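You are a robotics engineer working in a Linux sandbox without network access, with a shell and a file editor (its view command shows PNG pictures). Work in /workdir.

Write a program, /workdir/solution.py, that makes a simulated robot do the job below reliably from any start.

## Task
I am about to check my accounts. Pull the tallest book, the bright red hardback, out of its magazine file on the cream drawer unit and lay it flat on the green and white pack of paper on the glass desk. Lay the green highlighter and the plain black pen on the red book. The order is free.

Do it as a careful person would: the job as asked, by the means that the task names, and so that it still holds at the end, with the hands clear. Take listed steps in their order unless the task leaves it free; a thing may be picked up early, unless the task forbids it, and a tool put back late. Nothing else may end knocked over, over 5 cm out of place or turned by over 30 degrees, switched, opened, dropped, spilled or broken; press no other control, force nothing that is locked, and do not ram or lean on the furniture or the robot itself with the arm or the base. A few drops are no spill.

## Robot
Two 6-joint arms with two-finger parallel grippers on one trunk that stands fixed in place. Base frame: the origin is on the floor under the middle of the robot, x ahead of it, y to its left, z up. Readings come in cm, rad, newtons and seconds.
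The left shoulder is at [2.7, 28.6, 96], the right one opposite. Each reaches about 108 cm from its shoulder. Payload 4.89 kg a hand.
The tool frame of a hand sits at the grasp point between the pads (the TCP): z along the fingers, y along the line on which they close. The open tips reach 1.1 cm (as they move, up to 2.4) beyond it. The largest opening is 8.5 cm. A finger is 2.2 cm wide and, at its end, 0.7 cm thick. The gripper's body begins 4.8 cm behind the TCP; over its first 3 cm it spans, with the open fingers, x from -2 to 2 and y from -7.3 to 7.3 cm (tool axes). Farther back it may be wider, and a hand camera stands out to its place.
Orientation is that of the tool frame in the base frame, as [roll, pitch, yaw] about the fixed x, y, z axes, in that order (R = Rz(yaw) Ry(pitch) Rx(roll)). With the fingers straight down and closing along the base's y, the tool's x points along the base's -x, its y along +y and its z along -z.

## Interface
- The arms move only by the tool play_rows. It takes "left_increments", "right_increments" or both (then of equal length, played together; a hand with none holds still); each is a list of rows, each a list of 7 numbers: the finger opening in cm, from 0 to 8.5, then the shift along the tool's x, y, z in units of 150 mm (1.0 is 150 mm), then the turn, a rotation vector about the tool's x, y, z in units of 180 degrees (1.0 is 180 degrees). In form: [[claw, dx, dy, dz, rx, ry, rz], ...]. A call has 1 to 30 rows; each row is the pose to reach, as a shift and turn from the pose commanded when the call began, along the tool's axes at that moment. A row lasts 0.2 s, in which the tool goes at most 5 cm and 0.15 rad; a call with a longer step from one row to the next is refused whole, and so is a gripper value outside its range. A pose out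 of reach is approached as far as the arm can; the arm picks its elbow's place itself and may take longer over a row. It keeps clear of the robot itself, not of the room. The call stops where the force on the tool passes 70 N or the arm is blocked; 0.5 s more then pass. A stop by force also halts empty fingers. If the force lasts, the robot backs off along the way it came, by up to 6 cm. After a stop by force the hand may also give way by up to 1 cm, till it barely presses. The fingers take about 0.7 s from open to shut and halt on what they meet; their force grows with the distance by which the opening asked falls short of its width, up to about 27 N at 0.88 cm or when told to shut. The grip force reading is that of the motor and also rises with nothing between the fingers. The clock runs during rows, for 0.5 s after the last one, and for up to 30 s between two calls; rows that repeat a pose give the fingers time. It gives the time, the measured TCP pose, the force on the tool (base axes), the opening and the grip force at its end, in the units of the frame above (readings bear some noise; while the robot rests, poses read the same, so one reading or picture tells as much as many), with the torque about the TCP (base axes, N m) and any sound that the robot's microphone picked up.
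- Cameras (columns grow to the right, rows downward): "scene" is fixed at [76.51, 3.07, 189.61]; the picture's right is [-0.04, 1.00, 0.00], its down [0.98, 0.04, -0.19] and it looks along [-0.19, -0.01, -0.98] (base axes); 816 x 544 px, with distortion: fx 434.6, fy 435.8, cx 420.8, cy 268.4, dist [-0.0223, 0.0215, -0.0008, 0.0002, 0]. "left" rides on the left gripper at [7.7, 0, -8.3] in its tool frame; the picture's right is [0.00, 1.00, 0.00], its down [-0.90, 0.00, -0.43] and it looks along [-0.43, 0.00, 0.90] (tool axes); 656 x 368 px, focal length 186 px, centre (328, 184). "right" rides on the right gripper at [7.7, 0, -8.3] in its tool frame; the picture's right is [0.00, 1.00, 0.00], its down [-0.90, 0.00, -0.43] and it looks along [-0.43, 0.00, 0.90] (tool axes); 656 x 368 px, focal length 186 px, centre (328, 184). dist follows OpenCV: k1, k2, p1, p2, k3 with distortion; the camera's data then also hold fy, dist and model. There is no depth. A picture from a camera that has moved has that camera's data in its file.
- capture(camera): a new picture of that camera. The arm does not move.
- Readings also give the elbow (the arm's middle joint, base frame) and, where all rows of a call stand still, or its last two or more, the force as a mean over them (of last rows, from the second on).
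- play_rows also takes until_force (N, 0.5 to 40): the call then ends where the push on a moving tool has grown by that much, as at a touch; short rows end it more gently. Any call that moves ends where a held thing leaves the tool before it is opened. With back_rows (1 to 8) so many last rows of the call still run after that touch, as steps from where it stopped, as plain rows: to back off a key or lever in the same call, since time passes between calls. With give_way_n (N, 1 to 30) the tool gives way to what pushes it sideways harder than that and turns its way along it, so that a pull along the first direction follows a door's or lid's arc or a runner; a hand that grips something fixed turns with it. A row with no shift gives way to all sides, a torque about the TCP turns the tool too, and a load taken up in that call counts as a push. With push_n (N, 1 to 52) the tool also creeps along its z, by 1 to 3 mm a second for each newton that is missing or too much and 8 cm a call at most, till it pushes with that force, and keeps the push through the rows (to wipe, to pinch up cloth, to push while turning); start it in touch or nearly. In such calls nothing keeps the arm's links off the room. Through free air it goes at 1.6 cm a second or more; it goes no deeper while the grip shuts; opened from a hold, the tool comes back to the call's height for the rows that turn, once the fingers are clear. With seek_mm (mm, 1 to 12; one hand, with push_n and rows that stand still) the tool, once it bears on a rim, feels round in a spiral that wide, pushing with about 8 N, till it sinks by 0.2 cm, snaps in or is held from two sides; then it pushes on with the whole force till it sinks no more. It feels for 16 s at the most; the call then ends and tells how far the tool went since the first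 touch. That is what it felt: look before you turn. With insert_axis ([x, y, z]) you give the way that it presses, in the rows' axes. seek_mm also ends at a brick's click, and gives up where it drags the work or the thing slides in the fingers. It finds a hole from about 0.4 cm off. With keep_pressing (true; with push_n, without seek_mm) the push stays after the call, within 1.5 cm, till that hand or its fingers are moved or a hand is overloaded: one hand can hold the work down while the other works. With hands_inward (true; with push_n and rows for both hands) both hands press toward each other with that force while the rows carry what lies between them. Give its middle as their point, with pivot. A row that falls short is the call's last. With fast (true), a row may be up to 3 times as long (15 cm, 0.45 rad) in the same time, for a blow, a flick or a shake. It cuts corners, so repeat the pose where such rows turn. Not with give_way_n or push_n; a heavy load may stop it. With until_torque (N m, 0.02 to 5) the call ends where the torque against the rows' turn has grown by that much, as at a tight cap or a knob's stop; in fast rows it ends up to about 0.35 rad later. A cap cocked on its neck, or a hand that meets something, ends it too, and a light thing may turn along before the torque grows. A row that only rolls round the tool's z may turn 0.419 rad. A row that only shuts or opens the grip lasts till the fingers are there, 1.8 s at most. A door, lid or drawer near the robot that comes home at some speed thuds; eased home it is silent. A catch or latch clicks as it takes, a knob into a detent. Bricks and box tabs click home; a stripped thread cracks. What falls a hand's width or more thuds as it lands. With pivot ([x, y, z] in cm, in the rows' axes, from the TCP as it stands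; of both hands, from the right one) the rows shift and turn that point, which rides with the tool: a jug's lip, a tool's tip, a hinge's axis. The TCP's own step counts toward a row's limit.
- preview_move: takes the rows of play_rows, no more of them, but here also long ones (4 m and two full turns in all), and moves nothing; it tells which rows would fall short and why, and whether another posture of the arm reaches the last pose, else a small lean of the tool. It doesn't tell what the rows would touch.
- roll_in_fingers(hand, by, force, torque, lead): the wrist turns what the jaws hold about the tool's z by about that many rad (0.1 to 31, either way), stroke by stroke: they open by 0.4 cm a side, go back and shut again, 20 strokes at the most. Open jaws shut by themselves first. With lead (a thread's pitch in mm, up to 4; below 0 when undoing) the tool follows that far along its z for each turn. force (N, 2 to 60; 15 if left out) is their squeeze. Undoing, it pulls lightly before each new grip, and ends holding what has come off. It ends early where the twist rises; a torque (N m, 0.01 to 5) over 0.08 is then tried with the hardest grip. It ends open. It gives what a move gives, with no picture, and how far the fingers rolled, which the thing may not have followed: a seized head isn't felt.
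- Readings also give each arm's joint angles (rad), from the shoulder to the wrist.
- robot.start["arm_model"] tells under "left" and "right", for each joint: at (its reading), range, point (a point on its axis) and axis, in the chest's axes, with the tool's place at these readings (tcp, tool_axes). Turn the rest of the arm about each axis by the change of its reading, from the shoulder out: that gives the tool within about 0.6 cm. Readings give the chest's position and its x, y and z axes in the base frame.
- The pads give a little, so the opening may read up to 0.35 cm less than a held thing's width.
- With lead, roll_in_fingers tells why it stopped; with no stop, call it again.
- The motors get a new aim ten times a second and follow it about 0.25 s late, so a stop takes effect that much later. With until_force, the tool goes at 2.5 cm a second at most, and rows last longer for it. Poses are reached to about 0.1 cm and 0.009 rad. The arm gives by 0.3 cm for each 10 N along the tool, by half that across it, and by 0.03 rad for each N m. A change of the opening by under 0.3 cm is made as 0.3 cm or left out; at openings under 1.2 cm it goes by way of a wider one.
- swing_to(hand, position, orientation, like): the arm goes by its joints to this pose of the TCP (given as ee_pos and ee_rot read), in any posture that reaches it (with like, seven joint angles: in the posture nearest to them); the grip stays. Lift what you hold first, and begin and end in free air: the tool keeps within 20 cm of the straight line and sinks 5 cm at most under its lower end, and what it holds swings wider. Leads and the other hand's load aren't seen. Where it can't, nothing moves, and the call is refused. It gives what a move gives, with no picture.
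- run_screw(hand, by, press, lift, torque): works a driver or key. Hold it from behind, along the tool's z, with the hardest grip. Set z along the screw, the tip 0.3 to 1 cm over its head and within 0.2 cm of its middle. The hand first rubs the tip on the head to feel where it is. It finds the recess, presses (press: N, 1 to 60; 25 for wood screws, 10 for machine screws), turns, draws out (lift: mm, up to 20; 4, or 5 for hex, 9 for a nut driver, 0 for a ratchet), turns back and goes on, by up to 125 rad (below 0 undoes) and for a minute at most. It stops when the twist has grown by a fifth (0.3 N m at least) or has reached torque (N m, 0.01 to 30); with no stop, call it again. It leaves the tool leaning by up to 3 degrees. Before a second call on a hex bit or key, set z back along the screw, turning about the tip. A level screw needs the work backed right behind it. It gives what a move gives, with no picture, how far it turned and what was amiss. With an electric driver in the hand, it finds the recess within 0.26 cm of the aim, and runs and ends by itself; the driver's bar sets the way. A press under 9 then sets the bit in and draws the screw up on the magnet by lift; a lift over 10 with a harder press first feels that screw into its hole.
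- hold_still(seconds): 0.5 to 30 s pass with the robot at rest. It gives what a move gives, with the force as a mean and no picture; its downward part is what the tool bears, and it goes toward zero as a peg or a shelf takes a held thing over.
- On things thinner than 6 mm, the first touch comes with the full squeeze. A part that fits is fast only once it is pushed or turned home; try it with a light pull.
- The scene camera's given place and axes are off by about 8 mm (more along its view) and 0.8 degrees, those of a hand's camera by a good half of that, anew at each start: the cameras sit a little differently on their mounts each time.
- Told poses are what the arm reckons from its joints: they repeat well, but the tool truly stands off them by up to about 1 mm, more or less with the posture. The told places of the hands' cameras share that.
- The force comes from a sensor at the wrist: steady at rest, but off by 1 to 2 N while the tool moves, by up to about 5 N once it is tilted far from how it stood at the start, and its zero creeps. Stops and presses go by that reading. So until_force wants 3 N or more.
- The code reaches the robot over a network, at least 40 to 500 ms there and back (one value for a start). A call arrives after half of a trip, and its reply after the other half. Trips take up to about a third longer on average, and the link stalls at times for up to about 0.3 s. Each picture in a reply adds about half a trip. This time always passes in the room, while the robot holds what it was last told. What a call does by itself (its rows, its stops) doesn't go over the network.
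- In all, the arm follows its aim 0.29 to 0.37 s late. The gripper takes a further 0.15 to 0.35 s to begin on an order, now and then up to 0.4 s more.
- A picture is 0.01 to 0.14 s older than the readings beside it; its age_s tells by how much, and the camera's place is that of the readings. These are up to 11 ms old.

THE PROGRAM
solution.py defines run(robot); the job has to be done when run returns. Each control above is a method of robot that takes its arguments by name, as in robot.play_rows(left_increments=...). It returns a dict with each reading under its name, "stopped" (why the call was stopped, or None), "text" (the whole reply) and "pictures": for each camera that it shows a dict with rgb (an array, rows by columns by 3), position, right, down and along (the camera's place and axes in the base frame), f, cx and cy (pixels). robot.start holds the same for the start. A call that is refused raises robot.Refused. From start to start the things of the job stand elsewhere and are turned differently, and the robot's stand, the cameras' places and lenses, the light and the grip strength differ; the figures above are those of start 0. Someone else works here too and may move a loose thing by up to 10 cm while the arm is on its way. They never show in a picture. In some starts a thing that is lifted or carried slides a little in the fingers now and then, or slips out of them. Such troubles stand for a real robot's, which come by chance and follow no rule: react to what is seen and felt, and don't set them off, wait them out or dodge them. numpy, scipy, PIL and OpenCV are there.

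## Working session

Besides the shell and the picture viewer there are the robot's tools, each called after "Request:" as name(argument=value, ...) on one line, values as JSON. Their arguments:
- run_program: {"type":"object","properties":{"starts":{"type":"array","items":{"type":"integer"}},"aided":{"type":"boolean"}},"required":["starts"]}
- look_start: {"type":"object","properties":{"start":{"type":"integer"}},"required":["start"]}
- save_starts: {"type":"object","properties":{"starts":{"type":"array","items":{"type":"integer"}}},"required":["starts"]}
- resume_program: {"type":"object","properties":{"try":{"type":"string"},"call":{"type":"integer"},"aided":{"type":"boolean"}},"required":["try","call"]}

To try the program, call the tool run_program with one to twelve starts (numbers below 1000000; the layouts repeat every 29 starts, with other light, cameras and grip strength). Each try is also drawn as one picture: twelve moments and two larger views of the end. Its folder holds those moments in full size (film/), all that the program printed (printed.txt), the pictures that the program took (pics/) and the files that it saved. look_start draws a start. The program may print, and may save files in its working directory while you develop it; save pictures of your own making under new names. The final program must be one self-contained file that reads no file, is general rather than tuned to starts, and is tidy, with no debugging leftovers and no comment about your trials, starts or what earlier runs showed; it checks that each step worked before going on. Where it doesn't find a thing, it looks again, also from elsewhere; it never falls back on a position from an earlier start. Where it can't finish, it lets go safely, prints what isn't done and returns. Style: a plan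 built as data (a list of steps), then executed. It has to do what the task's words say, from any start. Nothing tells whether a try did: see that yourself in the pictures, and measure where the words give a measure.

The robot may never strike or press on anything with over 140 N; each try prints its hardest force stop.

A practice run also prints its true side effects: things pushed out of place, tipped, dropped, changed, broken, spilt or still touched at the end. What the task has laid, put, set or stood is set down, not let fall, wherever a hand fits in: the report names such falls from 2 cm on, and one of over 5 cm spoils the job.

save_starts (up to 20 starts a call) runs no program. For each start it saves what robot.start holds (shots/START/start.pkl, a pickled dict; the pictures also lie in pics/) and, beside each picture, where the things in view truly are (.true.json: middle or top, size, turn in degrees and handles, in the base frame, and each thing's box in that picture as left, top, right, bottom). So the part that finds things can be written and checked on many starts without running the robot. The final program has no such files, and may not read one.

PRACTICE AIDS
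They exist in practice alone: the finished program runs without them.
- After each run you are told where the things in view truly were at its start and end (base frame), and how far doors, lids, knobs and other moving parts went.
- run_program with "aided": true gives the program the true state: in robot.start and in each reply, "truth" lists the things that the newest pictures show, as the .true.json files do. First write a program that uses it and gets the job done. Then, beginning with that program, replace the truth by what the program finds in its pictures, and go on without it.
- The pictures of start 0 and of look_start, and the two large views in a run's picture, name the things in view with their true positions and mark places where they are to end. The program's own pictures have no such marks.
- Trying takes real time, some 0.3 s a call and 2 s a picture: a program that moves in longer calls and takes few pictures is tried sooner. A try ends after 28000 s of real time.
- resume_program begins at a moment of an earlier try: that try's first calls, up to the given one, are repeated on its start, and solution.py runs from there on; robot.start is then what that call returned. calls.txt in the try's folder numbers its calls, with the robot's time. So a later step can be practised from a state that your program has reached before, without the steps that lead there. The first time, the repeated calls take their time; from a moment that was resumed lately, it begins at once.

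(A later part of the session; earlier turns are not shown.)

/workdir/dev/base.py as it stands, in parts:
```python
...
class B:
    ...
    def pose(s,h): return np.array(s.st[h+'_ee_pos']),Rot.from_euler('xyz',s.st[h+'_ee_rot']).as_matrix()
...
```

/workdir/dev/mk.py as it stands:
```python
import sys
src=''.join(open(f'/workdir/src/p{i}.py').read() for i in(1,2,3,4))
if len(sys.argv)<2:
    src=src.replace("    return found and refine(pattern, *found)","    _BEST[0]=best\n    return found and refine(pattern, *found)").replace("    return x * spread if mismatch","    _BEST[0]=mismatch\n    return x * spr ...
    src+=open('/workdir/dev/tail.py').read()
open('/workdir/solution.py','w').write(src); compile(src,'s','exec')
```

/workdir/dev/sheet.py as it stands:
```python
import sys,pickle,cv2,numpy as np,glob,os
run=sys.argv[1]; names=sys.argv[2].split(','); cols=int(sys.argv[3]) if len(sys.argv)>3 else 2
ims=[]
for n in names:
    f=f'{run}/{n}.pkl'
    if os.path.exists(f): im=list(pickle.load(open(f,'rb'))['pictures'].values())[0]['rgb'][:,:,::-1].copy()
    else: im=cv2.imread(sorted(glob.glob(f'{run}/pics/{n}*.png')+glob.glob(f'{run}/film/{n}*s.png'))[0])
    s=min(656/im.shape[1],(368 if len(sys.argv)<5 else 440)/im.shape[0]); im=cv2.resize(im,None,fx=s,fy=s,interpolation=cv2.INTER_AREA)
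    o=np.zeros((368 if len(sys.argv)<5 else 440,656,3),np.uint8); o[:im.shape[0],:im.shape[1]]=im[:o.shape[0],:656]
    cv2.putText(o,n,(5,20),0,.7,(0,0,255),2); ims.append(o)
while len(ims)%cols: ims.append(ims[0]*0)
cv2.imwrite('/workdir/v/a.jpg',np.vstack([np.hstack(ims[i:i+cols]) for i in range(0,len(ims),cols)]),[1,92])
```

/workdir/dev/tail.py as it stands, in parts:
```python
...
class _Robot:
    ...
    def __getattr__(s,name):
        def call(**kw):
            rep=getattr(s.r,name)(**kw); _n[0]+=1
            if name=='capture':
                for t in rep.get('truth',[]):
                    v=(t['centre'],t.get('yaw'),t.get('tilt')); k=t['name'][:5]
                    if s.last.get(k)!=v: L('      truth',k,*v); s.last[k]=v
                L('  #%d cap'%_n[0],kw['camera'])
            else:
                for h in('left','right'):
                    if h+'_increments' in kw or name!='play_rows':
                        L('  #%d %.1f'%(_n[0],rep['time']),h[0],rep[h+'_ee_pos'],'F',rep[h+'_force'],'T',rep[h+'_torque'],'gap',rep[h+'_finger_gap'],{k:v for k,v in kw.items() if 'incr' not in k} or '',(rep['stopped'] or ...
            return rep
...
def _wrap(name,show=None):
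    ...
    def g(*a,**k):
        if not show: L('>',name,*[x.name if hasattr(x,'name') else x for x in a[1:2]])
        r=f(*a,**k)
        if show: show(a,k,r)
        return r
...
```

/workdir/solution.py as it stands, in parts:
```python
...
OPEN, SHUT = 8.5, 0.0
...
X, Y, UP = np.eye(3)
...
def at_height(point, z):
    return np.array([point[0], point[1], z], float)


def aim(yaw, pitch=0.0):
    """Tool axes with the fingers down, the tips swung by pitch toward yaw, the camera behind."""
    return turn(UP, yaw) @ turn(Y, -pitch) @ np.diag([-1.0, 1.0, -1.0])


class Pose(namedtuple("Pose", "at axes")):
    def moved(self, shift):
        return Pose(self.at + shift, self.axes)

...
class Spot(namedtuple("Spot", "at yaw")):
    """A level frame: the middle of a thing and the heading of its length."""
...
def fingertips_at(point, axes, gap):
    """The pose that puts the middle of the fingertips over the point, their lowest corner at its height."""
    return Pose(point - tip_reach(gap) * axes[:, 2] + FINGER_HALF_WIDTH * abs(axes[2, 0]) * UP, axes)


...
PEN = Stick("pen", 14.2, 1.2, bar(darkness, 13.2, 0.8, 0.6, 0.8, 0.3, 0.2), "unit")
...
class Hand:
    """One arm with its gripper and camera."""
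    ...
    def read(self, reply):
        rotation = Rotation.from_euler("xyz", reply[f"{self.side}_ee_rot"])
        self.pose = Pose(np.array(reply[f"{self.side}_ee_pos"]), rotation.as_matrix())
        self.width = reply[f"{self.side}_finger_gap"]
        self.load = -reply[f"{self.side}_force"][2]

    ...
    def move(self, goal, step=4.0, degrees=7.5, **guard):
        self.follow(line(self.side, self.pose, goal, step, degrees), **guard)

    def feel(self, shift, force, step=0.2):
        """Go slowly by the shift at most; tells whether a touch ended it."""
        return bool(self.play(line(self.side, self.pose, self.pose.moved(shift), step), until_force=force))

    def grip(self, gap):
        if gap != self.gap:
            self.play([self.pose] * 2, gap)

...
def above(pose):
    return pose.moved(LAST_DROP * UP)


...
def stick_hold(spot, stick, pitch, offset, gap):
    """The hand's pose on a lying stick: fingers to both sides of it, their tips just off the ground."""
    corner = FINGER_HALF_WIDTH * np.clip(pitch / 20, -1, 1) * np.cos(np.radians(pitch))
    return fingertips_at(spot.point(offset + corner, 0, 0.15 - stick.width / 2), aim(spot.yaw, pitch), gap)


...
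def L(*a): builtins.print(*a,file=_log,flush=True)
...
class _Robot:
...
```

Request:
run_program(starts=[0,15], aided=true)

```text
start 0: the program ran to its end; ended at 274 s after 123 calls; force stops 0; side effects: pen black was dropped, not set down; plain black pen was let fall 6 cm into its place; picture: runs/010_start0/film.png
truly, at the start (base frame, cm): red hardback notebook middle [89.0, -7.8, 86.4], turned 0.0 degrees; ream of paper middle [50.0, 18.0, 82.6], turned 0.0 degrees; plain black pen middle [68.9, -19.1, 69.7], turned 73.0 degrees; highlighter middle [81.4, 7.2, 80.8], turned 51.0 degrees
truly, at the end (base frame, cm): red hardback notebook middle [49.8, 18.1, 86.0], turned 88.0 degrees; ream of paper middle [50.0, 18.0, 82.6], turned 0.0 degrees; plain black pen middle [70.7, -14.4, 69.7], turned 72.0 degrees; highlighter middle [54.7, 17.6, 87.6], turned 89.0 degrees; computer mouse middle [63.0, 47.0, 82.2], turned -82.0 degrees
truly, parts that move: dial turns from 0 (shut) to 355 (open) degrees: 0 at the start, 0 to 0 on the way, 0 at the end; red hardback notebook cover turns from 0 (shut) to 185 (open) degrees: -0 at the start, -0 to 1 on the way, -0 at the end; lilac notebook cover turns from 0 (shut) to 180 (open) degrees: 0 at the start, 0 to 0 on the way, 0 at the end; maroon notebook cover turns from 0 (shut) to 180 (open) degrees: 0 at the start, 0 to 0 on the way, 0 at the end; tablet cover turns from 0 (shut) to 180 (open) degrees: -0 at the start, -0 to -0 on the way, -0 at the end; white notebook cover turns from 0 (shut) to 180 (open) degrees: 0 at the start, 0 to 0 on the way, 0 at the end; red diary cover turns from 0 (shut) to 185 (open) degrees: -0 at the start, -0 to -0 on the way, -0 at the end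; yellow order book cover turns from 0 (shut) to 185 (open) degrees: -0 at the start, -0 to -0 on the way, -0 at the end
lay the black pen on the book: the pen is not held as it should be (fingers 0.3 cm apart)
Done.

start 15: the program ran to its end; ended at 298 s after 142 calls; force stops 0; side effects: none; picture: runs/010_start15/film.png
truly, at the start (base frame, cm): red hardback notebook middle [89.0, -7.8, 86.4], turned 0.0 degrees; ream of paper middle [49.5, 10.5, 82.6], turned 73.0 degrees; plain black pen middle [73.1, -10.5, 69.7], turned 82.0 degrees; highlighter middle [78.6, 12.3, 80.8], turned -175.0 degrees
truly, at the end (base frame, cm): red hardback notebook middle [49.5, 10.1, 86.0], turned 163.0 degrees; ream of paper middle [49.5, 10.5, 82.6], turned 73.0 degrees; plain black pen middle [47.8, 5.8, 87.3], turned 163.0 degrees; highlighter middle [51.0, 14.2, 87.6], turned 163.0 degrees; computer mouse middle [63.0, 47.0, 82.2], turned -82.0 degrees
truly, parts that move: red hardback notebook cover turns from 0 (shut) to 185 (open) degrees: -0 at the start, -0 to 0.1 on the way, -0 at the end; lilac notebook cover turns from 0 (shut) to 180 (open) degrees: 0 at the start, 0 to 0 on the way, 0 at the end; maroon notebook cover turns from 0 (shut) to 180 (open) degrees: 0 at the start, 0 to 0 on the way, 0 at the end; tablet cover turns from 0 (shut) to 180 (open) degrees: -0 at the start, -0 to -0 on the way, -0 at the end; white notebook cover turns from 0 (shut) to 180 (open) degrees: 0 at the start, 0 to 0 on the way, 0 at the end; red diary cover turns from 0 (shut) to 185 (open) degrees: -0 at the start, -0 to -0 on the way, -0 at the end; pink exercise book cover turns from 0 (shut) to 185 (open) degrees: -0 at the start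, -0 to -0 on the way, -0 at the end; top drawer slides from 0 (shut) to 300 (open) mm: 0 at the start, 0 to 0 on the way, 0 at the end
Done.
```

```bash
cd /workdir/runs; cut -c1-200 010_start0/log.txt
```

```text
> find_pack
  #1 3.0 r [43.97, -36.05, 119.99] F [-2.3, -0.5, -0.3] T [0.08, -0.31, -0.09] gap 8.53   
  #2 6.5 l [44.02, 58.02, 119.95] F [0.6, -0.2, -0.1] T [0.01, 0.07, -0.06] gap 8.53   
      truth red h [89.0, -7.8, 86.4] 0.0 90
      truth ream  [50.0, 18.0, 82.6] 0.0 0
      truth plain [68.9, -19.1, 69.7] 73.0 0
      truth highl [81.4, 7.2, 80.8] 51.0 0
      truth compu [63.0, 47.0, 82.2] -82.0 0
  #3 cap scene
  #4 cap right
  #5 cap left
    search pack 3 z 85.2 -> (array([50.03, 18.22, 85.2 ]), np.float64(0.5)) 0.82
> calibrate left
  #6 13.5 l [48.75, 23.56, 106.01] F [-0.4, 0.0, -0.1] T [0.01, -0.05, -0.01] gap 8.53   
      truth mobil [75.0, 25.8, 80.5] -115.0 0
      truth mouse [62.5, 46.5, 80.2] -90.0 0
      truth dial [78.0, 49.0, 84.8] None None
  #7 cap left
  #8 16.9 l [39.21, 17.06, 117.09] F [0.0, 0.2, -1.2] T [-0.01, -0.11, -0.05] gap 8.53   
  #9 cap left
  #10 20.5 l [47.5, 23.34, 108.95] F [1.2, 0.1, 0.5] T [0.01, 0.17, -0.08] gap 8.53   
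  #11 cap left
  #12 23.7 l [44.79, 16.24, 105.85] F [0.0, 0.1, -0.5] T [-0.02, 0.01, -0.02] gap 8.53   
  #13 cap left
    mount (array([-0.37, -0.05,  0.07]), array([ 0.33, -0.71,  0.17])) 0.19
    search pack 4 z 85.2 -> (array([49.57, 18.09, 85.2 ]), np.float64(0.2)) 0.82
> find_pack
  #14 29.1 l [44.03, 58.1, 119.99] F [1.3, 0.6, 0.9] T [-0.01, 0.16, -0.11] gap 8.53   
  #15 cap scene
  #16 cap right
  #17 cap left
    search pack 3 z 85.2 -> (array([49.8 , 18.12, 85.2 ]), np.float64(-0.2)) 0.82
> calibrate right
  #18 35.0 r [51.1, 12.82, 105.92] F [-0.5, -0.5, -0.2] T [0.05, -0.08, 0.01] gap 8.53   
  #19 cap right
  #20 38.4 r [39.62, 14.54, 117.08] F [-2.4, 1.1, 0.6] T [-0.15, -0.28, -0.14] gap 8.53   
  #21 cap right
  #22 42.0 r [49.71, 12.38, 109.0] F [-1.5, -1.2, -0.6] T [0.19, -0.2, -0.05] gap 8.53   
  #23 cap right
  #24 45.1 r [44.27, 17.62, 105.89] F [-0.8, 0.1, 0.1] T [0.0, -0.13, 0.0] gap 8.53   
  #25 cap right
    mount (array([ 0.05, -0.27, -1.62]), array([-0.78, -0.04,  0.42])) 0.17
    search pack 4 z 85.2 -> (array([49.78, 17.55, 85.2 ]), np.float64(-0.6)) 0.75
> pull_book_out
  #26 51.6 r [81.64, -11.94, 126.76] F [-2.2, 1.0, 0.1] T [-0.15, -0.29, -0.14] gap 8.53   
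      truth red h [89.3, -8.4, 86.5] None None
      truth lilac [89.1, -9.9, 85.0] -1.0 90
      truth lilac [89.8, -10.9, 84.8] None None
      truth maroo [89.8, -6.7, 85.0] None None
      truth plast [89.2, -5.3, 85.1] 0.0 90
      truth maroo [89.4, -6.1, 84.9] 0.0 90
      truth white [89.3, -13.3, 84.3] 0.0 91
      truth table [99.1, 10.5, 94.3] None None
      truth white [89.9, -14.3, 84.4] None None
      truth table [99.5, 10.4, 94.1] -115.0 61
  #27 cap right
  #28 54.0 r [73.13, -8.15, 127.31] F [-2.6, 3.3, 0.0] T [-0.35, -0.28, -0.33] gap 8.53   
      truth red h [89.0, -7.8, 86.4] 0.0 90
      truth red h [89.3, -8.4, 86.5] None None
  #29 cap right
    search edge 2 z 103.6 -> (array([ 88.34,  -7.82, 103.6 ]), np.float64(-0.2)) 1.34
  #30 57.0 r [66.3, -7.83, 118.0] F [-3.6, 3.7, 0.0] T [-0.31, -0.33, -0.42] gap 8.53   
      truth red h [89.0, -7.8, 86.4] 0.0 90
      truth red h [89.3, -8.4, 86.5] None None
      truth lilac [89.1, -9.9, 85.0] -1.0 90
      truth maroo [89.8, -6.7, 85.0] None None
      truth lilac [89.8, -10.9, 84.8] None None
      truth white [89.3, -13.3, 84.3] 0.0 91
      truth white [89.9, -14.3, 84.4] None None
      truth red d [88.2, -17.9, 82.1] 0.0 97
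      truth red d [88.5, -18.7, 82.1] None None
      truth pink  [88.2, -19.0, 81.7] 0.0 97
  #31 cap right
    search edge 1 z 103.6 -> (array([ 88.56,  -7.82, 103.6 ]), np.float64(-0.1)) 1.30
  #32 59.7 r [83.41, -7.78, 110.96] F [-3.2, 3.3, 0.2] T [-0.27, -0.29, -0.37] gap 3.64   
  #33 61.6 r [85.75, -7.84, 106.51] F [-3.2, 3.7, 0.5] T [-0.32, -0.23, -0.4] gap 3.64   
  #34 64.3 r [86.31, -7.8, 103.45] F [-3.5, 3.4, 0.0] T [-0.31, -0.32, -0.36] gap 3.64 {'until_force': 6}  
  #35 66.2 r [86.31, -7.79, 103.46] F [-3.2, 3.3, 0.0] T [-0.29, -0.32, -0.34] gap 1.56   
  #36 68.1 r [86.31, -7.82, 106.39] F [-3.6, 3.3, -8.5] T [-0.27, -0.14, -0.4] gap 1.56   
  #37 71.6 r [86.28, -7.83, 122.98] F [-3.3, 3.4, -8.8] T [-0.29, -0.14, -0.41] gap 1.56   
  #38 75.5 r [59.35, -7.62, 122.99] F [-2.6, 3.2, -8.2] T [-0.25, 0.03, -0.38] gap 1.56   
> stand_book
      truth red h [62.0, -7.6, 106.0] 0.0 90
      truth red h [62.4, -8.3, 106.0] None None
  #39 cap left
    search pack 1 z 85.2 -> (array([49.55, 18.04, 85.2 ]), np.float64(-0.5)) 0.81
  #40 80.7 r [49.78, 15.53, 122.95] F [-3.6, -1.7, -9.0] T [0.0, -0.29, -0.36] gap 1.56   
      truth red h [49.9, 18.3, 105.9] 90.0 90
      truth red h [50.5, 18.6, 106.0] None None
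  #41 cap left
    search pack 1 z 85.2 -> (array([49.55, 18.07, 85.2 ]), np.float64(-0.8)) 0.79
  #42 85.0 r [49.74, 15.49, 119.37] F [-3.4, -1.5, -7.8] T [0.08, -0.34, -0.36] gap 1.56 {'until_force': 5} stopped in row 15 (right hand): the force on the tool changed by as much as was asked; the c
  #43 86.6 r [49.78, 15.53, 119.4] F [-3.7, -1.5, -1.2] T [0.25, -0.32, -0.38] gap 2.24   
  #44 89.3 r [49.75, 17.25, 118.16] F [-2.4, -1.5, -0.4] T [0.19, -0.27, -0.17] gap 2.24   
  #45 91.0 r [49.75, 17.24, 118.18] F [-3.0, -1.5, -0.1] T [0.13, -0.21, -0.24] gap 1.6   
> lower_book
  #46 96.1 r [54.12, 17.22, 119.26] F [-3.3, -0.6, -9.1] T [-0.06, 0.05, -0.23] gap 1.6   
  #47 99.0 r [54.14, 17.29, 116.92] F [-3.1, -1.1, -7.4] T [0.02, -0.04, -0.21] gap 1.6 {'until_force': 3} stopped in row 10 (right hand): the force on the tool changed by as much as was asked; the co
  #48 103.1 r [38.08, 17.24, 106.18] F [-6.1, 0.7, -3.9] T [0.0, -0.27, -0.64] gap 1.6   
  #49 108.6 r [32.5, 17.68, 89.32] F [-6.1, 1.5, -4.6] T [-0.12, -0.52, -0.54] gap 5.98   
  #50 110.5 r [32.49, 17.8, 86.0] F [-5.0, 1.4, -0.2] T [-0.09, -0.41, -0.52] gap 5.95   
  #51 113.7 r [27.97, 17.8, 87.51] F [-4.5, 1.5, -0.9] T [-0.05, -0.45, -0.51] gap 5.95   
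  #52 116.4 r [27.02, 17.78, 101.51] F [-5.3, 1.3, -0.6] T [-0.05, -0.48, -0.54] gap 5.95   
  #53 118.1 r [27.02, 17.78, 101.5] F [-4.7, 1.5, -0.4] T [-0.08, -0.42, -0.52] gap 8.53   
> book_lies_on_pack
  #54 122.2 r [43.78, -36.11, 119.84] F [-2.4, -0.2, 0.4] T [-0.01, -0.27, -0.14] gap 8.53   
  #55 125.7 l [48.01, 17.42, 112.2] F [-0.6, 0.2, 0.1] T [-0.01, -0.08, -0.03] gap 8.53   
      truth red h [47.1, 18.3, 86.0] 89.0 0
      truth red h [47.1, 18.6, 86.7] None None
  #56 cap left
  #57 129.2 l [49.13, 19.09, 112.2] F [0.9, 0.2, -0.2] T [-0.05, 0.11, -0.06] gap 8.53   
      truth red h [47.1, 18.3, 86.0] 89.0 0
      truth red h [47.1, 18.6, 86.7] None None
  #58 cap left
    search cover 2 z 86.8 -> (array([47.3 , 18.46, 86.8 ]), np.float64(-1.9)) 0.83
> centre_book
> push Reach(side='left', low=Pose(at=array([28.61, 19.09, 87.84]), axes=array([[-1.  ,  0.03,  0.  ],
       [ 0.03,  1.  ,  0.  ],
       [ 0.  ,  0.  , -1.  ]])), gap=2.0, stroke=array([ 2.96, -0.1 ,  0.  ]))
  #59 132.8 l [28.53, 18.97, 101.12] F [-0.2, 0.1, -0.1] T [-0.02, -0.03, 0.0] gap 8.53   
  #60 134.8 l [28.53, 18.97, 101.13] F [-0.1, 0.0, -0.1] T [-0.01, -0.02, 0.0] gap 1.97   
  #61 137.1 l [28.52, 19.1, 90.04] F [-0.5, 0.0, 0.0] T [0.0, -0.08, 0.01] gap 1.97   
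  #62 140.4 l [28.66, 19.1, 87.86] F [-0.5, -0.5, -0.4] T [0.08, -0.07, 0.0] gap 1.97 {'until_force': 4}  
  #63 143.3 l [31.59, 19.02, 87.83] F [-3.6, 0.4, 0.0] T [-0.04, -0.02, 0.05] gap 1.97 {'until_force': 15}  
  #64 144.9 l [31.14, 19.0, 87.85] F [-0.5, -0.4, -0.4] T [0.08, -0.06, 0.0] gap 1.97   
  #65 148.0 l [31.17, 19.04, 101.01] F [0.0, 0.0, -0.9] T [0.0, 0.01, -0.01] gap 1.97   
  #66 150.3 l [31.17, 19.04, 101.01] F [0.2, 0.1, -0.9] T [-0.01, 0.03, -0.01] gap 8.53   
> book_lies_on_pack
  #67 152.6 l [48.2, 17.5, 112.26] F [-0.9, 0.0, -0.6] T [0.01, -0.17, -0.03] gap 8.53   
      truth red h [49.8, 18.1, 86.0] 88.0 0
      truth red h [49.8, 18.4, 86.7] None None
  #68 cap left
  #69 156.0 l [49.04, 19.11, 112.25] F [0.6, 0.4, -0.1] T [-0.06, 0.06, -0.05] gap 8.53   
      truth red h [49.8, 18.1, 86.0] 88.0 0
      truth red h [49.8, 18.4, 86.7] None None
  #70 cap left
    search cover 2 z 86.8 -> (array([50.07, 18.25, 86.8 ]), np.float64(-2.6)) 0.82
> pick_up highlighter
  #71 159.8 l [73.79, 13.59, 106.2] F [-0.4, 0.5, -0.2] T [-0.09, -0.07, -0.02] gap 8.53   
      truth red h [49.8, 18.1, 86.0] 88.0 0
      truth table [99.1, 10.5, 94.3] None None
      truth table [99.5, 10.4, 94.1] -115.0 61
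      truth red h [49.8, 18.4, 86.7] None None
      truth maroo [89.4, -6.1, 84.9] 0.0 90
      truth compu [86.5, 40.2, 91.8] None None
      truth table [97.8, 11.6, 88.5] -115.0 1
      truth maroo [89.8, -6.7, 85.0] None None
      truth lilac [89.1, -9.9, 85.0] -1.0 90
      truth lilac [89.8, -10.9, 84.8] None None
      truth white [89.3, -13.3, 84.3] 0.0 91
  #72 cap left
  #73 163.1 l [74.45, 15.36, 106.32] F [0.4, 0.3, 0.1] T [-0.04, 0.04, -0.02] gap 8.53   
      truth red h [49.8, 18.1, 86.0] 88.0 0
      truth table [99.1, 10.5, 94.3] None None
      truth table [99.5, 10.4, 94.1] -115.0 61
      truth red h [49.8, 18.4, 86.7] None None
      truth table [97.8, 11.6, 88.5] -115.0 1
      truth maroo [89.4, -6.1, 84.9] 0.0 90
      truth maroo [89.8, -6.7, 85.0] None None
      truth lilac [89.1, -9.9, 85.0] -1.0 90
      truth lilac [89.8, -10.9, 84.8] None None
  #74 cap left
    search high 2 z 80.85 -> (array([81.45,  7.62, 80.85]), np.float64(50.5)) 0.74
    grasp (Carried(side='left', pitch=10, offset=0), 3.9000000000000004, array([81.54,  7.72, 82.65]))
  #75 168.2 l [80.31, 6.17, 95.65] F [-0.7, -0.3, -0.2] T [0.03, -0.09, -0.01] gap 8.53   
      truth red h [49.8, 18.1, 86.0] 88.0 0
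      truth maroo [89.4, -6.1, 84.9] 0.0 90
      truth maroo [89.8, -6.7, 85.0] None None
      truth table [99.1, 10.5, 94.3] None None
      truth table [99.5, 10.4, 94.1] -115.0 61
      truth lilac [89.1, -9.9, 85.0] -1.0 90
      truth table [97.8, 11.6, 88.5] -115.0 1
      truth lilac [89.8, -10.9, 84.8] None None
      truth magaz [89.5, -9.9, 85.0] -90.0 0
      truth white [89.9, -14.3, 84.4] None None
  #76 cap left
    search high 1 z 80.85 -> (array([81.75,  7.59, 80.85]), np.float64(49.7)) 0.73
  #77 170.8 l [80.31, 6.17, 95.67] F [-1.2, 0.2, -0.5] T [-0.03, -0.16, -0.02] gap 3.91   
  #78 173.1 l [81.61, 7.7, 84.86] F [-1.4, 0.4, -0.9] T [-0.03, -0.21, -0.03] gap 3.91   
  #79 176.4 l [81.55, 7.69, 82.68] F [-0.5, 0.3, 0.0] T [-0.05, -0.08, 0.01] gap 3.91 {'until_force': 4}  
  #80 178.3 l [81.54, 7.69, 82.69] F [-1.0, 0.7, -0.1] T [-0.11, -0.15, -0.03] gap 1.67   
  #81 181.5 l [80.27, 6.32, 95.69] F [-0.7, 0.3, -1.0] T [-0.01, -0.11, -0.02] gap 1.67   
> lay_on_book highlighter
  #82 184.2 l [54.52, 18.1, 94.35] F [-1.1, 0.1, -0.2] T [-0.03, -0.16, -0.02] gap 1.67   
  #83 185.9 l [54.59, 18.21, 91.64] F [-1.2, -0.4, -0.7] T [0.07, -0.15, -0.01] gap 1.67   
  #84 190.1 l [54.65, 18.14, 89.46] F [-0.9, -0.6, 0.1] T [0.11, -0.1, 0.0] gap 1.67 {'until_force': 3} stopped in row 17 (left hand): the force on the tool changed by as much as was asked; the comman
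  #85 191.8 l [54.65, 18.14, 89.46] F [-0.9, -0.3, -0.6] T [0.06, -0.11, 0.0] gap 3.09   
  #86 194.9 l [54.48, 16.27, 102.49] F [-0.7, -0.5, -0.4] T [0.09, -0.09, -0.02] gap 3.09   
  #87 196.9 l [54.49, 16.26, 102.51] F [-0.6, -0.8, -0.6] T [0.13, -0.08, -0.02] gap 8.53   
> stick_lies_on_book highlighter
  #88 200.4 l [48.47, 18.23, 113.06] F [0.0, -0.2, -0.3] T [0.04, -0.01, -0.01] gap 8.53   
      truth highl [54.7, 17.6, 87.6] 89.0 0
      truth red h [49.8, 18.4, 86.7] None None
      truth compu [63.0, 47.0, 82.2] -82.0 0
  #89 cap left
  #90 203.8 l [49.33, 19.75, 113.03] F [0.0, 0.3, 0.1] T [-0.03, 0.0, -0.01] gap 8.53   
      truth red h [49.8, 18.1, 86.0] 88.0 0
      truth red h [49.8, 18.4, 86.7] None None
  #91 cap left
    search high 2 z 87.64999999999999 -> (array([54.64, 17.84, 87.65]), np.float64(88.5)) 0.74
> pick_up pen
  #92 208.0 l [66.46, -15.25, 95.14] F [-0.4, 0.5, -0.1] T [-0.06, -0.06, -0.02] gap 8.53   
      truth red h [49.8, 18.1, 86.0] 88.0 0
      truth white [89.3, -13.3, 84.3] 0.0 91
      truth lilac [89.1, -9.9, 85.0] -1.0 90
      truth black [86.7, -20.4, 80.6] 0.0 97
      truth small [86.4, -22.4, 80.5] 0.0 97
      truth red d [88.2, -17.9, 82.1] 0.0 97
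      truth white [89.9, -14.3, 84.4] None None
      truth black [87.0, -21.0, 80.6] None None
      truth pink  [88.3, -19.2, 81.8] None None
      truth lilac [89.8, -10.9, 84.8] None None
      truth red d [88.5, -18.7, 82.1] None None
      truth maroo [89.4, -6.1, 84.9] 0.0 90
  #93 cap left
  #94 211.4 l [67.81, -13.97, 95.08] F [0.3, 0.2, -0.2] T [-0.03, 0.05, -0.03] gap 8.53   
      truth white [89.3, -13.3, 84.3] 0.0 91
      truth lilac [89.1, -9.9, 85.0] -1.0 90
      truth lilac [89.8, -10.9, 84.8] None None
      truth red d [88.2, -17.9, 82.1] 0.0 97
      truth white [89.9, -14.3, 84.4] None None
      truth black [86.7, -20.4, 80.6] 0.0 97
      truth pink  [88.2, -19.0, 81.7] 0.0 97
      truth red d [88.5, -18.7, 82.1] None None
      truth pink  [88.3, -19.2, 81.8] None None
      truth black [87.0, -21.0, 80.6] None None
  #95 cap left
    search pen 2 z 69.6 -> (array([ 68.73, -19.31,  69.6 ]), np.float64(71.1)) 0.72
    grasp (Carried(side='right', pitch=10, offset=0), 3.4000000000000004, array([ 68.77, -19.18,  71.64]))
  #96 217.4 l [43.8, 58.03, 119.97] F [0.6, -0.3, 0.4] T [0.05, 0.07, -0.06] gap 8.53   
  #97 220.9 r [68.19, -21.0, 84.6] F [-0.8, -0.3, -0.3] T [0.04, -0.14, 0.01] gap 8.53   
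      truth black [86.7, -20.4, 80.6] 0.0 97
      truth black [87.0, -21.0, 80.6] None None
      truth small [87.1, -23.5, 80.5] None None
      truth pink  [88.2, -19.0, 81.7] 0.0 97
      truth pink  [88.3, -19.2, 81.8] None None
      truth red d [88.2, -17.9, 82.1] 0.0 97
      truth red d [88.5, -18.7, 82.1] None None
      truth white [89.3, -13.3, 84.3] 0.0 91
      truth white [89.9, -14.3, 84.4] None None
      truth lilac [89.1, -9.9, 85.0] -1.0 90
      truth magaz [89.5, -20.1, 85.0] -90.0 0
  #98 cap right
    search pen 1 z 69.6 -> (array([ 68.92, -19.92,  69.6 ]), np.float64(72.3)) 0.68
    grasp (Carried(side='right', pitch=20, offset=0), 3.4000000000000004, array([ 68.99, -19.69,  71.72]))
  #99 223.1 r [67.84, -23.32, 84.39] F [-1.6, -0.7, -0.4] T [0.11, -0.2, -0.05] gap 8.53   
      truth small [86.4, -22.4, 80.5] 0.0 97
      truth black [86.7, -20.4, 80.6] 0.0 97
      truth small [87.1, -23.5, 80.5] None None
      truth black [87.0, -21.0, 80.6] None None
      truth pink  [88.2, -19.0, 81.7] 0.0 97
      truth red d [88.2, -17.9, 82.1] 0.0 97
      truth red d [88.5, -18.7, 82.1] None None
      truth white [89.3, -13.3, 84.3] 0.0 91
      truth white [89.9, -14.3, 84.4] None None
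  #100 cap right
    search pen 1 z 69.6 -> (array([ 68.76, -19.28,  69.6 ]), np.float64(68.2)) 0.62
    grasp (Carried(side='right', pitch=10, offset=0), 3.4000000000000004, array([ 68.81, -19.15,  71.64]))
  #101 225.1 r [68.09, -20.87, 84.63] F [-1.1, -0.2, 0.1] T [0.01, -0.18, 0.01] gap 8.53   
      truth small [86.4, -22.4, 80.5] 0.0 97
      truth black [86.7, -20.4, 80.6] 0.0 97
      truth black [87.0, -21.0, 80.6] None None
      truth small [87.1, -23.5, 80.5] None None
      truth pink  [88.3, -19.2, 81.8] None None
      truth red d [88.2, -17.9, 82.1] 0.0 97
      truth red d [88.5, -18.7, 82.1] None None
      truth white [89.3, -13.3, 84.3] 0.0 91
      truth white [89.9, -14.3, 84.4] None None
  #102 cap right
    search pen 1 z 69.6 -> (array([ 68.94, -19.99,  69.6 ]), np.float64(71.9)) 0.62
    grasp (Carried(side='right', pitch=20, offset=0), 3.4000000000000004, array([ 69.01, -19.77,  71.72]))
  #103 227.2 r [67.82, -23.38, 84.28] F [-1.7, -0.9, -0.4] T [0.12, -0.23, -0.05] gap 8.53   
      truth small [86.4, -22.4, 80.5] 0.0 97
      truth black [86.7, -20.4, 80.6] 0.0 97
      truth small [87.1, -23.5, 80.5] None None
      truth black [87.0, -21.0, 80.6] None None
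      truth pink  [88.2, -19.0, 81.7] 0.0 97
      truth red d [88.2, -17.9, 82.1] 0.0 97
      truth red d [88.5, -18.7, 82.1] None None
      truth white [89.3, -13.3, 84.3] 0.0 91
      truth white [89.9, -14.3, 84.4] None None
  #104 cap right
    search pen 1 z 69.6 -> (array([ 68.83, -19.93,  69.6 ]), np.float64(71.9)) 0.63
  #105 229.8 r [67.82, -23.36, 84.28] F [-1.9, -0.4, -0.5] T [0.06, -0.25, -0.06] gap 3.43   
  #106 232.2 r [68.95, -19.77, 73.86] F [-1.8, -0.6, -0.4] T [0.07, -0.24, -0.03] gap 3.43   
  #107 235.3 r [69.04, -19.78, 71.74] F [-1.5, -0.6, 0.2] T [0.08, -0.21, -0.04] gap 3.43 {'until_force': 4}  
  #108 237.0 r [69.09, -19.85, 72.13] F [-3.0, -2.2, 8.5] T [0.07, -0.2, -0.05] gap 0.27   
PRINT lay the black pen on the book: the pen is not held as it should be (fingers 0.3 cm apart)
  #109 238.8 l [43.82, 58.02, 119.96] F [1.8, 0.8, 0.6] T [-0.06, 0.22, -0.16] gap 8.53 {'seconds': 1.0}  
  #109 238.8 r [69.11, -19.83, 72.13] F [-3.0, -2.3, 8.3] T [0.18, -0.27, -0.06] gap 0.27 {'seconds': 1.0}  
  #110 241.1 r [68.36, -22.05, 78.28] F [-2.2, -0.7, -0.4] T [0.09, -0.29, -0.07] gap 0.27   
  #111 243.6 r [68.36, -22.05, 78.27] F [-1.9, -0.9, -0.2] T [0.12, -0.26, -0.07] gap 8.47   
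> stick_lies_on_book pen
  #112 247.3 r [44.01, -35.94, 120.12] F [-2.7, -0.3, -0.6] T [0.05, -0.37, -0.14] gap 8.47   
  #113 250.9 l [48.55, 18.19, 112.61] F [-0.4, 0.5, -0.3] T [-0.07, -0.07, -0.01] gap 8.53   
      truth plain [70.7, -14.4, 69.7] 72.0 9
      truth red h [49.8, 18.4, 86.7] None None
  #114 cap left
  #115 254.4 l [49.39, 19.76, 112.84] F [0.9, -0.8, -0.7] T [0.1, 0.12, -0.02] gap 8.53   
      truth red h [49.8, 18.1, 86.0] 88.0 0
      truth red h [49.8, 18.4, 86.7] None None
  #116 cap left
    search pen 2 z 87.39999999999999 -> None 0.30
  #117 257.6 l [54.99, 15.57, 115.39] F [-0.1, -0.4, -0.7] T [0.03, 0.01, 0.0] gap 8.53   
      truth red h [49.8, 18.1, 86.0] 88.0 0
      truth red h [49.8, 18.4, 86.7] None None
  #118 cap left
    search pen 3 z 87.39999999999999 -> None 0.30
  #119 262.1 l [51.4, 22.26, 114.7] F [0.8, -0.4, 0.1] T [0.05, 0.09, -0.05] gap 8.53   
      truth red h [49.8, 18.1, 86.0] 88.0 0
      truth red h [49.8, 18.4, 86.7] None None
  #120 cap left
    search pen 4 z 87.39999999999999 -> None 0.30
  #121 268.4 l [46.99, 15.43, 114.54] F [-1.0, -0.4, -1.0] T [0.09, -0.15, -0.04] gap 8.53   
      truth red h [49.8, 18.1, 86.0] 88.0 0
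      truth red h [49.8, 18.4, 86.7] None None
  #122 cap left
    search pen 5 z 87.39999999999999 -> (array([54.04, 17.63, 87.4 ]), np.float64(87.4)) 0.32
  #123 274.2 l [43.9, 57.97, 120.07] F [0.7, -0.1, 0.3] T [0.03, 0.1, -0.06] gap 8.53   
PRINT Done.
```

View /workdir/runs/010_start0/film.png

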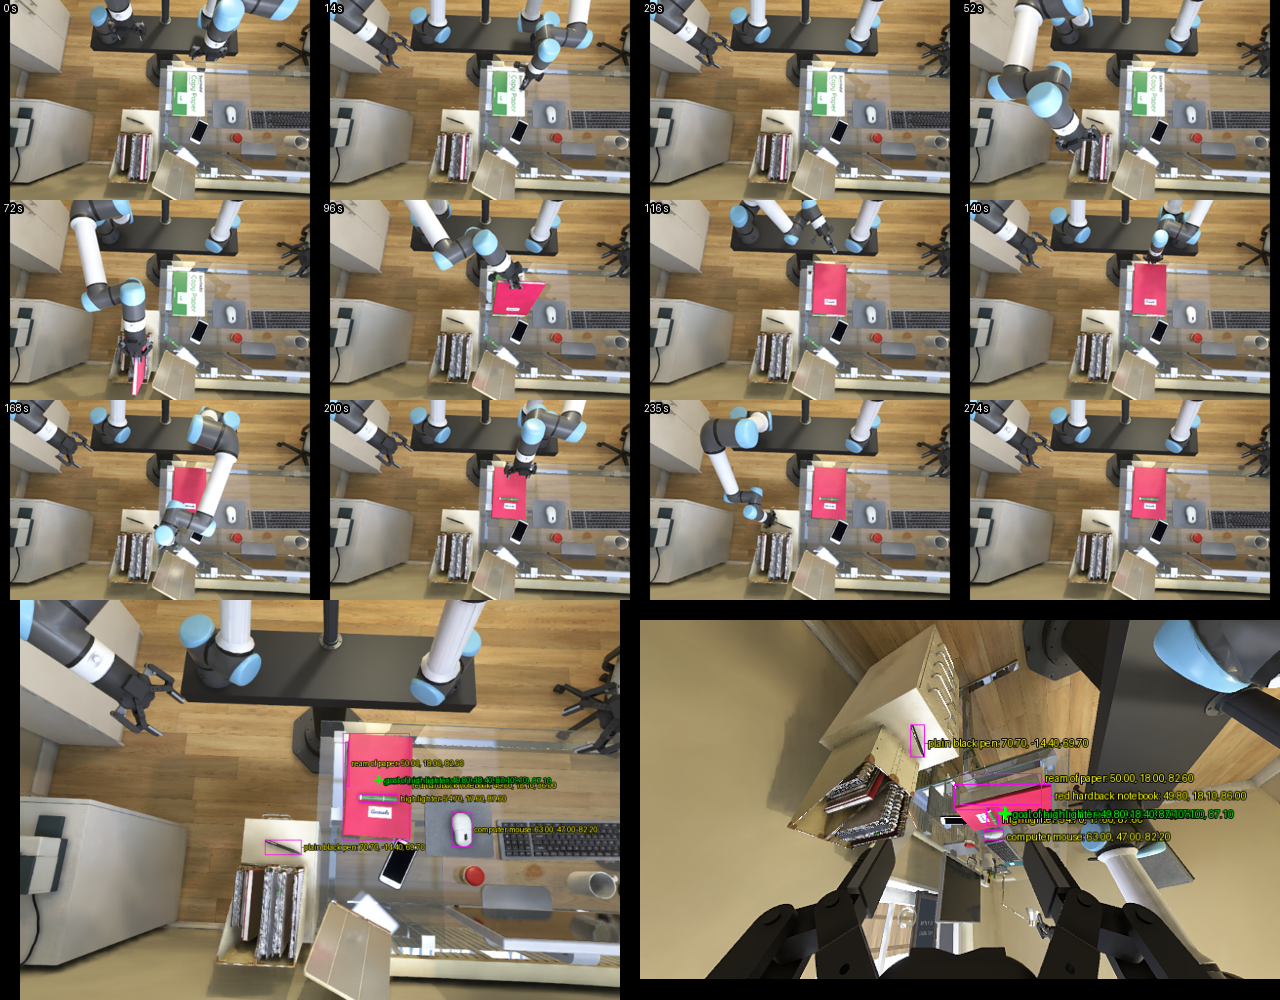

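```bash
cd /workdir/dev; sed -i "s/k=t\['name'\]\[:5\]/k=t['name'][:5]\n                    if not t['name'].startswith(('red hardback','ream','plain black','highlighter')) or 'cover' in t['name']: continue/; s/L('>',name,\*\[x.name if hasattr(x,'name') else x for x in a\[1:2\]\])/L('>',name,*[getattr(x,'name',None) or getattr(x,'stroke',x) for x in a[1:2]])/" tail.py; cd ../runs; grep -v truth 010_start15/log.txt | grep -v cap | sed -n '/pick_up pen/,$p' | cut -c1-170; grep -E "mount|search (pack|edge)" 010_start15/log.txt; ls 010_start0/film; cd ../dev; python3 sheet.py ../runs/010_start0 099,101,105 3
```

```text
> pick_up pen
  #108 220.5 l [66.74, -15.26, 94.82] F [-1.0, -1.2, 0.9] T [0.14, -0.08, 0.06] gap 8.53   
  #110 223.5 l [68.08, -14.12, 95.11] F [-1.0, -1.0, 0.5] T [0.11, -0.14, 0.06] gap 8.53   
    search pen 2 z 69.6 -> (array([ 72.97, -10.51,  69.6 ]), np.float64(81.4)) 0.63
    grasp None
> make_room pen
    grasp (Carried(side='right', pitch=30, offset=0), 3.4000000000000004, array([ 68.99, -10.12,  71.72]))
    grasp (Carried(side='left', pitch=10, offset=0), 3.4000000000000004, array([66.07, -9.32, 71.64]))
> push Reach(side='right', low=Pose(at=array([ 73.82, -15.19,  71.71]), axes=array([[-0.9 ,  0.15,  0.4 ],
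       [ 0.14,  0.99, -0.06],
       [-0.41,  0.  , -0.91]])), gap=4.5, stroke=array([-4.4 ,  0.67,  0.  ]))
  #112 229.8 l [43.86, 57.86, 120.15] F [0.3, -1.9, -0.6] T [0.14, 0.01, 0.07] gap 8.53   
  #113 233.3 r [69.34, -14.61, 83.91] F [1.6, -0.2, -0.7] T [0.01, 0.2, 0.02] gap 8.53   
  #114 235.1 r [69.45, -14.58, 83.91] F [1.0, 0.4, 0.0] T [-0.06, 0.18, -0.01] gap 4.53   
  #115 237.2 r [73.79, -15.23, 73.92] F [1.0, -0.7, 0.4] T [0.09, 0.19, 0.04] gap 4.53   
  #116 240.4 r [73.8, -15.23, 71.73] F [1.3, -0.2, -0.6] T [0.03, 0.19, 0.03] gap 4.53 {'until_force': 4}  
  #117 244.2 r [69.4, -14.49, 71.77] F [1.1, -0.8, -0.3] T [0.11, 0.15, 0.05] gap 4.53 {'until_force': 15}  
  #118 245.6 r [69.96, -14.58, 71.77] F [1.0, -0.2, -1.3] T [0.01, 0.09, 0.01] gap 4.53   
  #119 248.5 r [65.5, -13.86, 83.95] F [1.3, 0.4, -0.5] T [-0.06, 0.18, -0.04] gap 4.53   
  #120 250.3 r [65.5, -13.86, 83.96] F [1.4, 0.2, -0.4] T [-0.01, 0.2, -0.03] gap 8.53   
  #121 251.8 r [66.73, -15.49, 95.11] F [1.0, -0.3, -0.4] T [0.04, 0.14, -0.02] gap 8.53   
  #123 254.8 r [67.58, -17.11, 95.02] F [0.2, -0.2, -0.2] T [0.04, 0.08, 0.0] gap 8.53   
    search pen 2 z 69.6 -> (array([ 69.16, -10.1 ,  69.6 ]), np.float64(76.8)) 0.92
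    grasp (Carried(side='right', pitch=20, offset=0), 3.4000000000000004, array([69.21, -9.88, 71.72]))
  #125 257.0 r [68.35, -13.54, 84.26] F [-0.8, -0.2, -0.2] T [0.05, -0.06, -0.05] gap 8.53   
    search pen 1 z 69.6 -> (array([ 69.36, -10.25,  69.6 ]), np.float64(78.3)) 0.87
  #127 259.4 r [68.34, -13.55, 84.26] F [-0.7, 0.0, -0.4] T [0.04, -0.04, -0.04] gap 3.45   
  #128 261.6 r [69.16, -9.85, 73.91] F [-0.6, -0.7, -0.1] T [0.11, -0.04, -0.03] gap 3.45   
  #129 264.5 r [69.19, -9.84, 71.72] F [-0.8, -0.7, 0.0] T [0.11, -0.06, -0.04] gap 3.45 {'until_force': 4}  
  #130 266.3 r [69.19, -9.84, 71.71] F [-0.8, -0.6, 0.0] T [0.09, -0.05, -0.05] gap 1.15   
  #131 269.3 r [68.38, -13.61, 84.27] F [0.2, -0.9, -0.3] T [0.14, 0.06, -0.02] gap 1.15   
> lay_on_book pen
  #132 273.2 r [47.59, 5.71, 94.5] F [-0.7, 0.6, 0.6] T [-0.1, -0.15, -0.02] gap 1.15   
  #133 274.8 r [47.72, 5.71, 91.75] F [-1.3, 0.7, 1.1] T [-0.12, -0.24, -0.01] gap 1.15   
  #134 279.0 r [47.76, 5.76, 89.48] F [-0.6, 0.6, 1.6] T [-0.1, -0.13, 0.01] gap 1.15 {'until_force': 3} stopped in row 18 (right hand): the force on the tool changed by 
  #135 280.5 r [47.76, 5.77, 89.47] F [-0.2, 0.5, 1.0] T [-0.09, -0.09, 0.01] gap 2.65   
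  #136 283.5 r [51.31, 4.63, 102.03] F [0.1, 0.8, 0.7] T [-0.12, -0.03, -0.02] gap 2.65   
  #137 285.5 r [51.3, 4.65, 102.01] F [-1.0, 0.1, 0.2] T [-0.02, -0.17, -0.07] gap 8.53   
> stick_lies_on_book pen
  #138 290.5 r [47.71, 9.37, 112.85] F [0.0, -1.2, -1.3] T [0.19, -0.01, 0.02] gap 8.53   
  #140 293.4 r [49.09, 8.38, 112.84] F [-0.3, 0.0, -0.6] T [0.02, 0.0, -0.04] gap 8.53   
    search pen 2 z 87.39999999999999 -> (array([47.92,  5.45, 87.4 ]), np.float64(162.1)) 0.93
  #142 297.4 r [43.97, -35.98, 120.01] F [-0.9, -1.2, -1.1] T [0.25, -0.05, -0.04] gap 8.53   
PRINT Done.
    search pack 3 z 85.2 -> (array([49.24, 10.24, 85.2 ]), np.float64(73.3)) 0.79
    mount (array([-0.22,  0.33, -1.23]), array([0.23, 0.15, 0.02])) 0.11
    search pack 4 z 85.2 -> (array([49.47, 10.24, 85.2 ]), np.float64(73.5)) 0.66
    search pack 3 z 85.2 -> (array([49.26, 10.23, 85.2 ]), np.float64(73.2)) 0.78
    mount (array([-0.76,  0.22, -0.88]), array([ 0.15, -0.33,  0.61])) 0.10
    search pack 4 z 85.2 -> (array([49.49, 10.08, 85.2 ]), np.float64(73.1)) 0.70
    search edge 2 z 103.6 -> (array([ 88.69,  -7.99, 103.6 ]), np.float64(-0.2)) 1.38
    search edge 1 z 103.6 -> (array([ 88.63,  -8.  , 103.6 ]), np.float64(-0.2)) 1.13
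    search pack 1 z 85.2 -> (array([49.54,  9.85, 85.2 ]), np.float64(73.8)) 0.72
    search pack 1 z 85.2 -> (array([49.58,  9.82, 85.2 ]), np.float64(74.0)) 0.70
00_0s.png
01_14s.png
02_29s.png
03_52s.png
04_72s.png
05_96s.png
06_116s.png
07_140s.png
08_168s.png
09_200s.png
10_235s.png
11_274s.pngTraceback (most recent call last):
  File "/workdir/dev/sheet.py", line 7, in <module>
    else: im=cv2.imread(sorted(glob.glob(f'{run}/pics/{n}*.png')+glob.glob(f'{run}/film/{n}*s.png'))[0])
                        ~~~~~~~~~~~~~~~~~~~~~~~~~~~~~~~~~~~~~~~~~~~~~~~~~~~~~~~~~~~~~~~~~~~~~~~~~~~~^^^
IndexError: list index out of range
```

View /workdir/v/a.jpg

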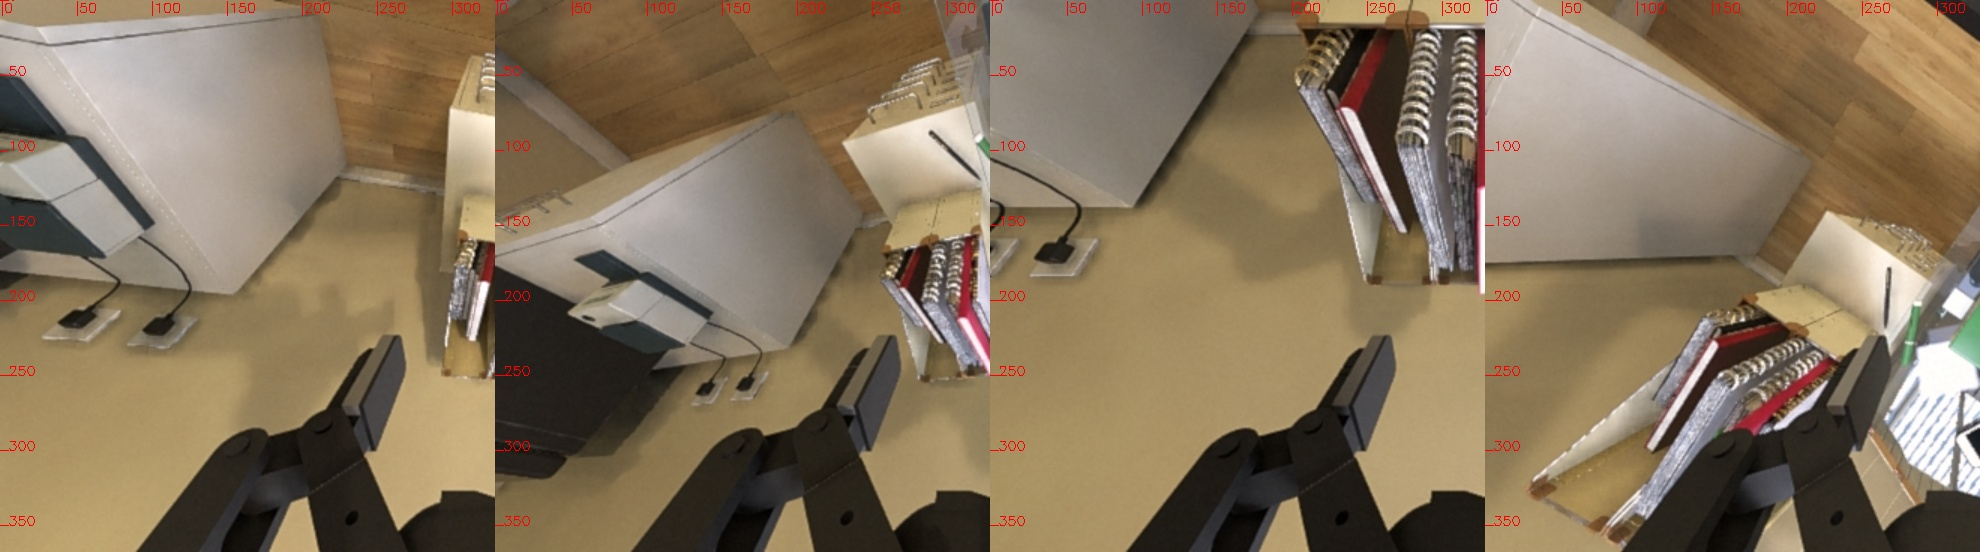

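```bash
cd /workdir/dev; cat > x1.py <<'E'

def run(robot):
    r=_Robot(robot); h=Hand(r,'right')
    h.grip(3.4)
    for p in (0,10,20,-20,40):
        low=fingertips_at(np.array([64.5,-24,69.]),aim(73,p),3.4)
        h.move(low.moved(UP*5)); h.move(low.moved(UP*1))
        h.feel(-2*UP,3,step=.05); L('TOUCH',p,'%.2f'%(h.pose.at[2]-low.at[2]),h.load)
        h.move(low.moved(UP*5))
    h.grip(1.2)
    for p in (0,20):
        low=fingertips_at(np.array([64.5,-24,69.]),aim(73,p),1.2)
        h.move(low.moved(UP*5)); h.move(low.moved(UP*1))
        h.feel(-2*UP,3,step=.05); L('TOUCH shut',p,'%.2f'%(h.pose.at[2]-low.at[2]),h.load)
        h.move(low.moved(UP*5))
    for p,dz in ((0,0),(20,-.15),(40,-.15),(20,0),(20,.1),(20,.2),(0,.2),(0,.35)):
        h.grip(OPEN); h.move(Pose(np.array([66,-19,85.]),aim(73,10)))
        t=[t for t in r.capture(camera='right')['truth'] if t['name'].startswith('plain')][0]
        low=stick_hold(Spot(at_height(t['centre'],69.6),t['yaw']),PEN,p,0,1.2).moved(UP*dz)
        h.grip(3.4); h.move(above(low)); h.feel(low.at-h.pose.at,4); z=h.pose.at[2]; h.grip(SHUT); h.read(r.hold_still(seconds=1)); L('GRASP',p,dz,'%.2f %.2f'%(z-low.at[2],h.pose.at[2]-z),h.width,h.load)
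        r.capture(camera='right')
        h.move(low.moved(UP*1.5),step=.5); L('GRASP up',h.width); h.move(low,step=.3); h.grip(3.4); h.move(above(low))
E
python3 mk.py; cat x1.py >> ../solution.py
```

```text
(no output)
```

Request:
resume_program(try="010_start0", call=104, aided=true)

```text
start 0: the program ran to its end; ended at 485 s after 134 calls; force stops 0; side effects: none; picture: runs/011_start0/film.png
truly, at the start (base frame, cm): red hardback notebook middle [89.0, -7.8, 86.4], turned 0.0 degrees; ream of paper middle [50.0, 18.0, 82.6], turned 0.0 degrees; plain black pen middle [68.9, -19.1, 69.7], turned 73.0 degrees; highlighter middle [81.4, 7.2, 80.8], turned 51.0 degrees
truly, at the end (base frame, cm): red hardback notebook middle [49.8, 18.1, 86.0], turned 88.0 degrees; ream of paper middle [50.0, 18.0, 82.6], turned 0.0 degrees; plain black pen middle [70.7, -12.3, 69.5], turned 72.0 degrees; highlighter middle [54.7, 17.6, 87.6], turned 89.0 degrees; top drawer middle [75.1, -15.6, 59.5], slid to 0.0 (shut 0.0, open 30.0); black hardback notebook middle [88.1, -20.5, 80.6], turned -2.0 degrees; small brown notebook middle [87.7, -22.4, 80.5], turned -2.0 degrees; black hardback notebook cover middle [88.4, -21.0, 80.6], turned to -0.0 degrees (shut 0.0, open 185.0); white notebook middle [89.3, -12.3, 84.3], turned -4.0 degrees; red diary middle [89.6, -18.1, 82.1], turned -2.0 degrees; pink exercise book middle [89.6, -19.1, 81.7], turned -2.0 degrees; pink exercise book cover middle [89.6, -19.3, 81.8], turned to -0.0 degrees (shut 0.0, open 185.0); lilac notebook middle [89.4, -8.8, 85.0], turned -5.0 degrees; red diary cover middle [89.9, -18.8, 82.1], turned to -0.0 degrees (shut 0.0, open 185.0); white notebook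 cover middle [89.9, -13.3, 84.4], turned to 0.0 degrees (shut 0.0, open 180.0); magazine file middle [89.8, -8.8, 85.0], turned -94.0 degrees
truly, parts that move: dial turns from 0 (shut) to 355 (open) degrees: 0 at the start, 0 to 0 on the way, 0 at the end; red hardback notebook cover turns from 0 (shut) to 185 (open) degrees: -0 at the start, -0 to 1 on the way, -0 at the end; lilac notebook cover turns from 0 (shut) to 180 (open) degrees: 0 at the start, 0 to 0.9 on the way, 0.9 at the end; maroon notebook cover turns from 0 (shut) to 180 (open) degrees: 0 at the start, 0 to 0 on the way, 0 at the end; tablet cover turns from 0 (shut) to 180 (open) degrees: -0 at the start, -0 to -0 on the way, -0 at the end; white notebook cover turns from 0 (shut) to 180 (open) degrees: 0 at the start, 0 to 0 on the way, 0 at the end; red diary cover turns from 0 (shut) to 185 (open) degrees: -0 at the start, -0 to -0 on the way, -0 at the end; yellow order book cover turns from 0 (shut) to 185 (open) degrees: -0 at the start, -0 to -0 on the way, -0 at the end
```

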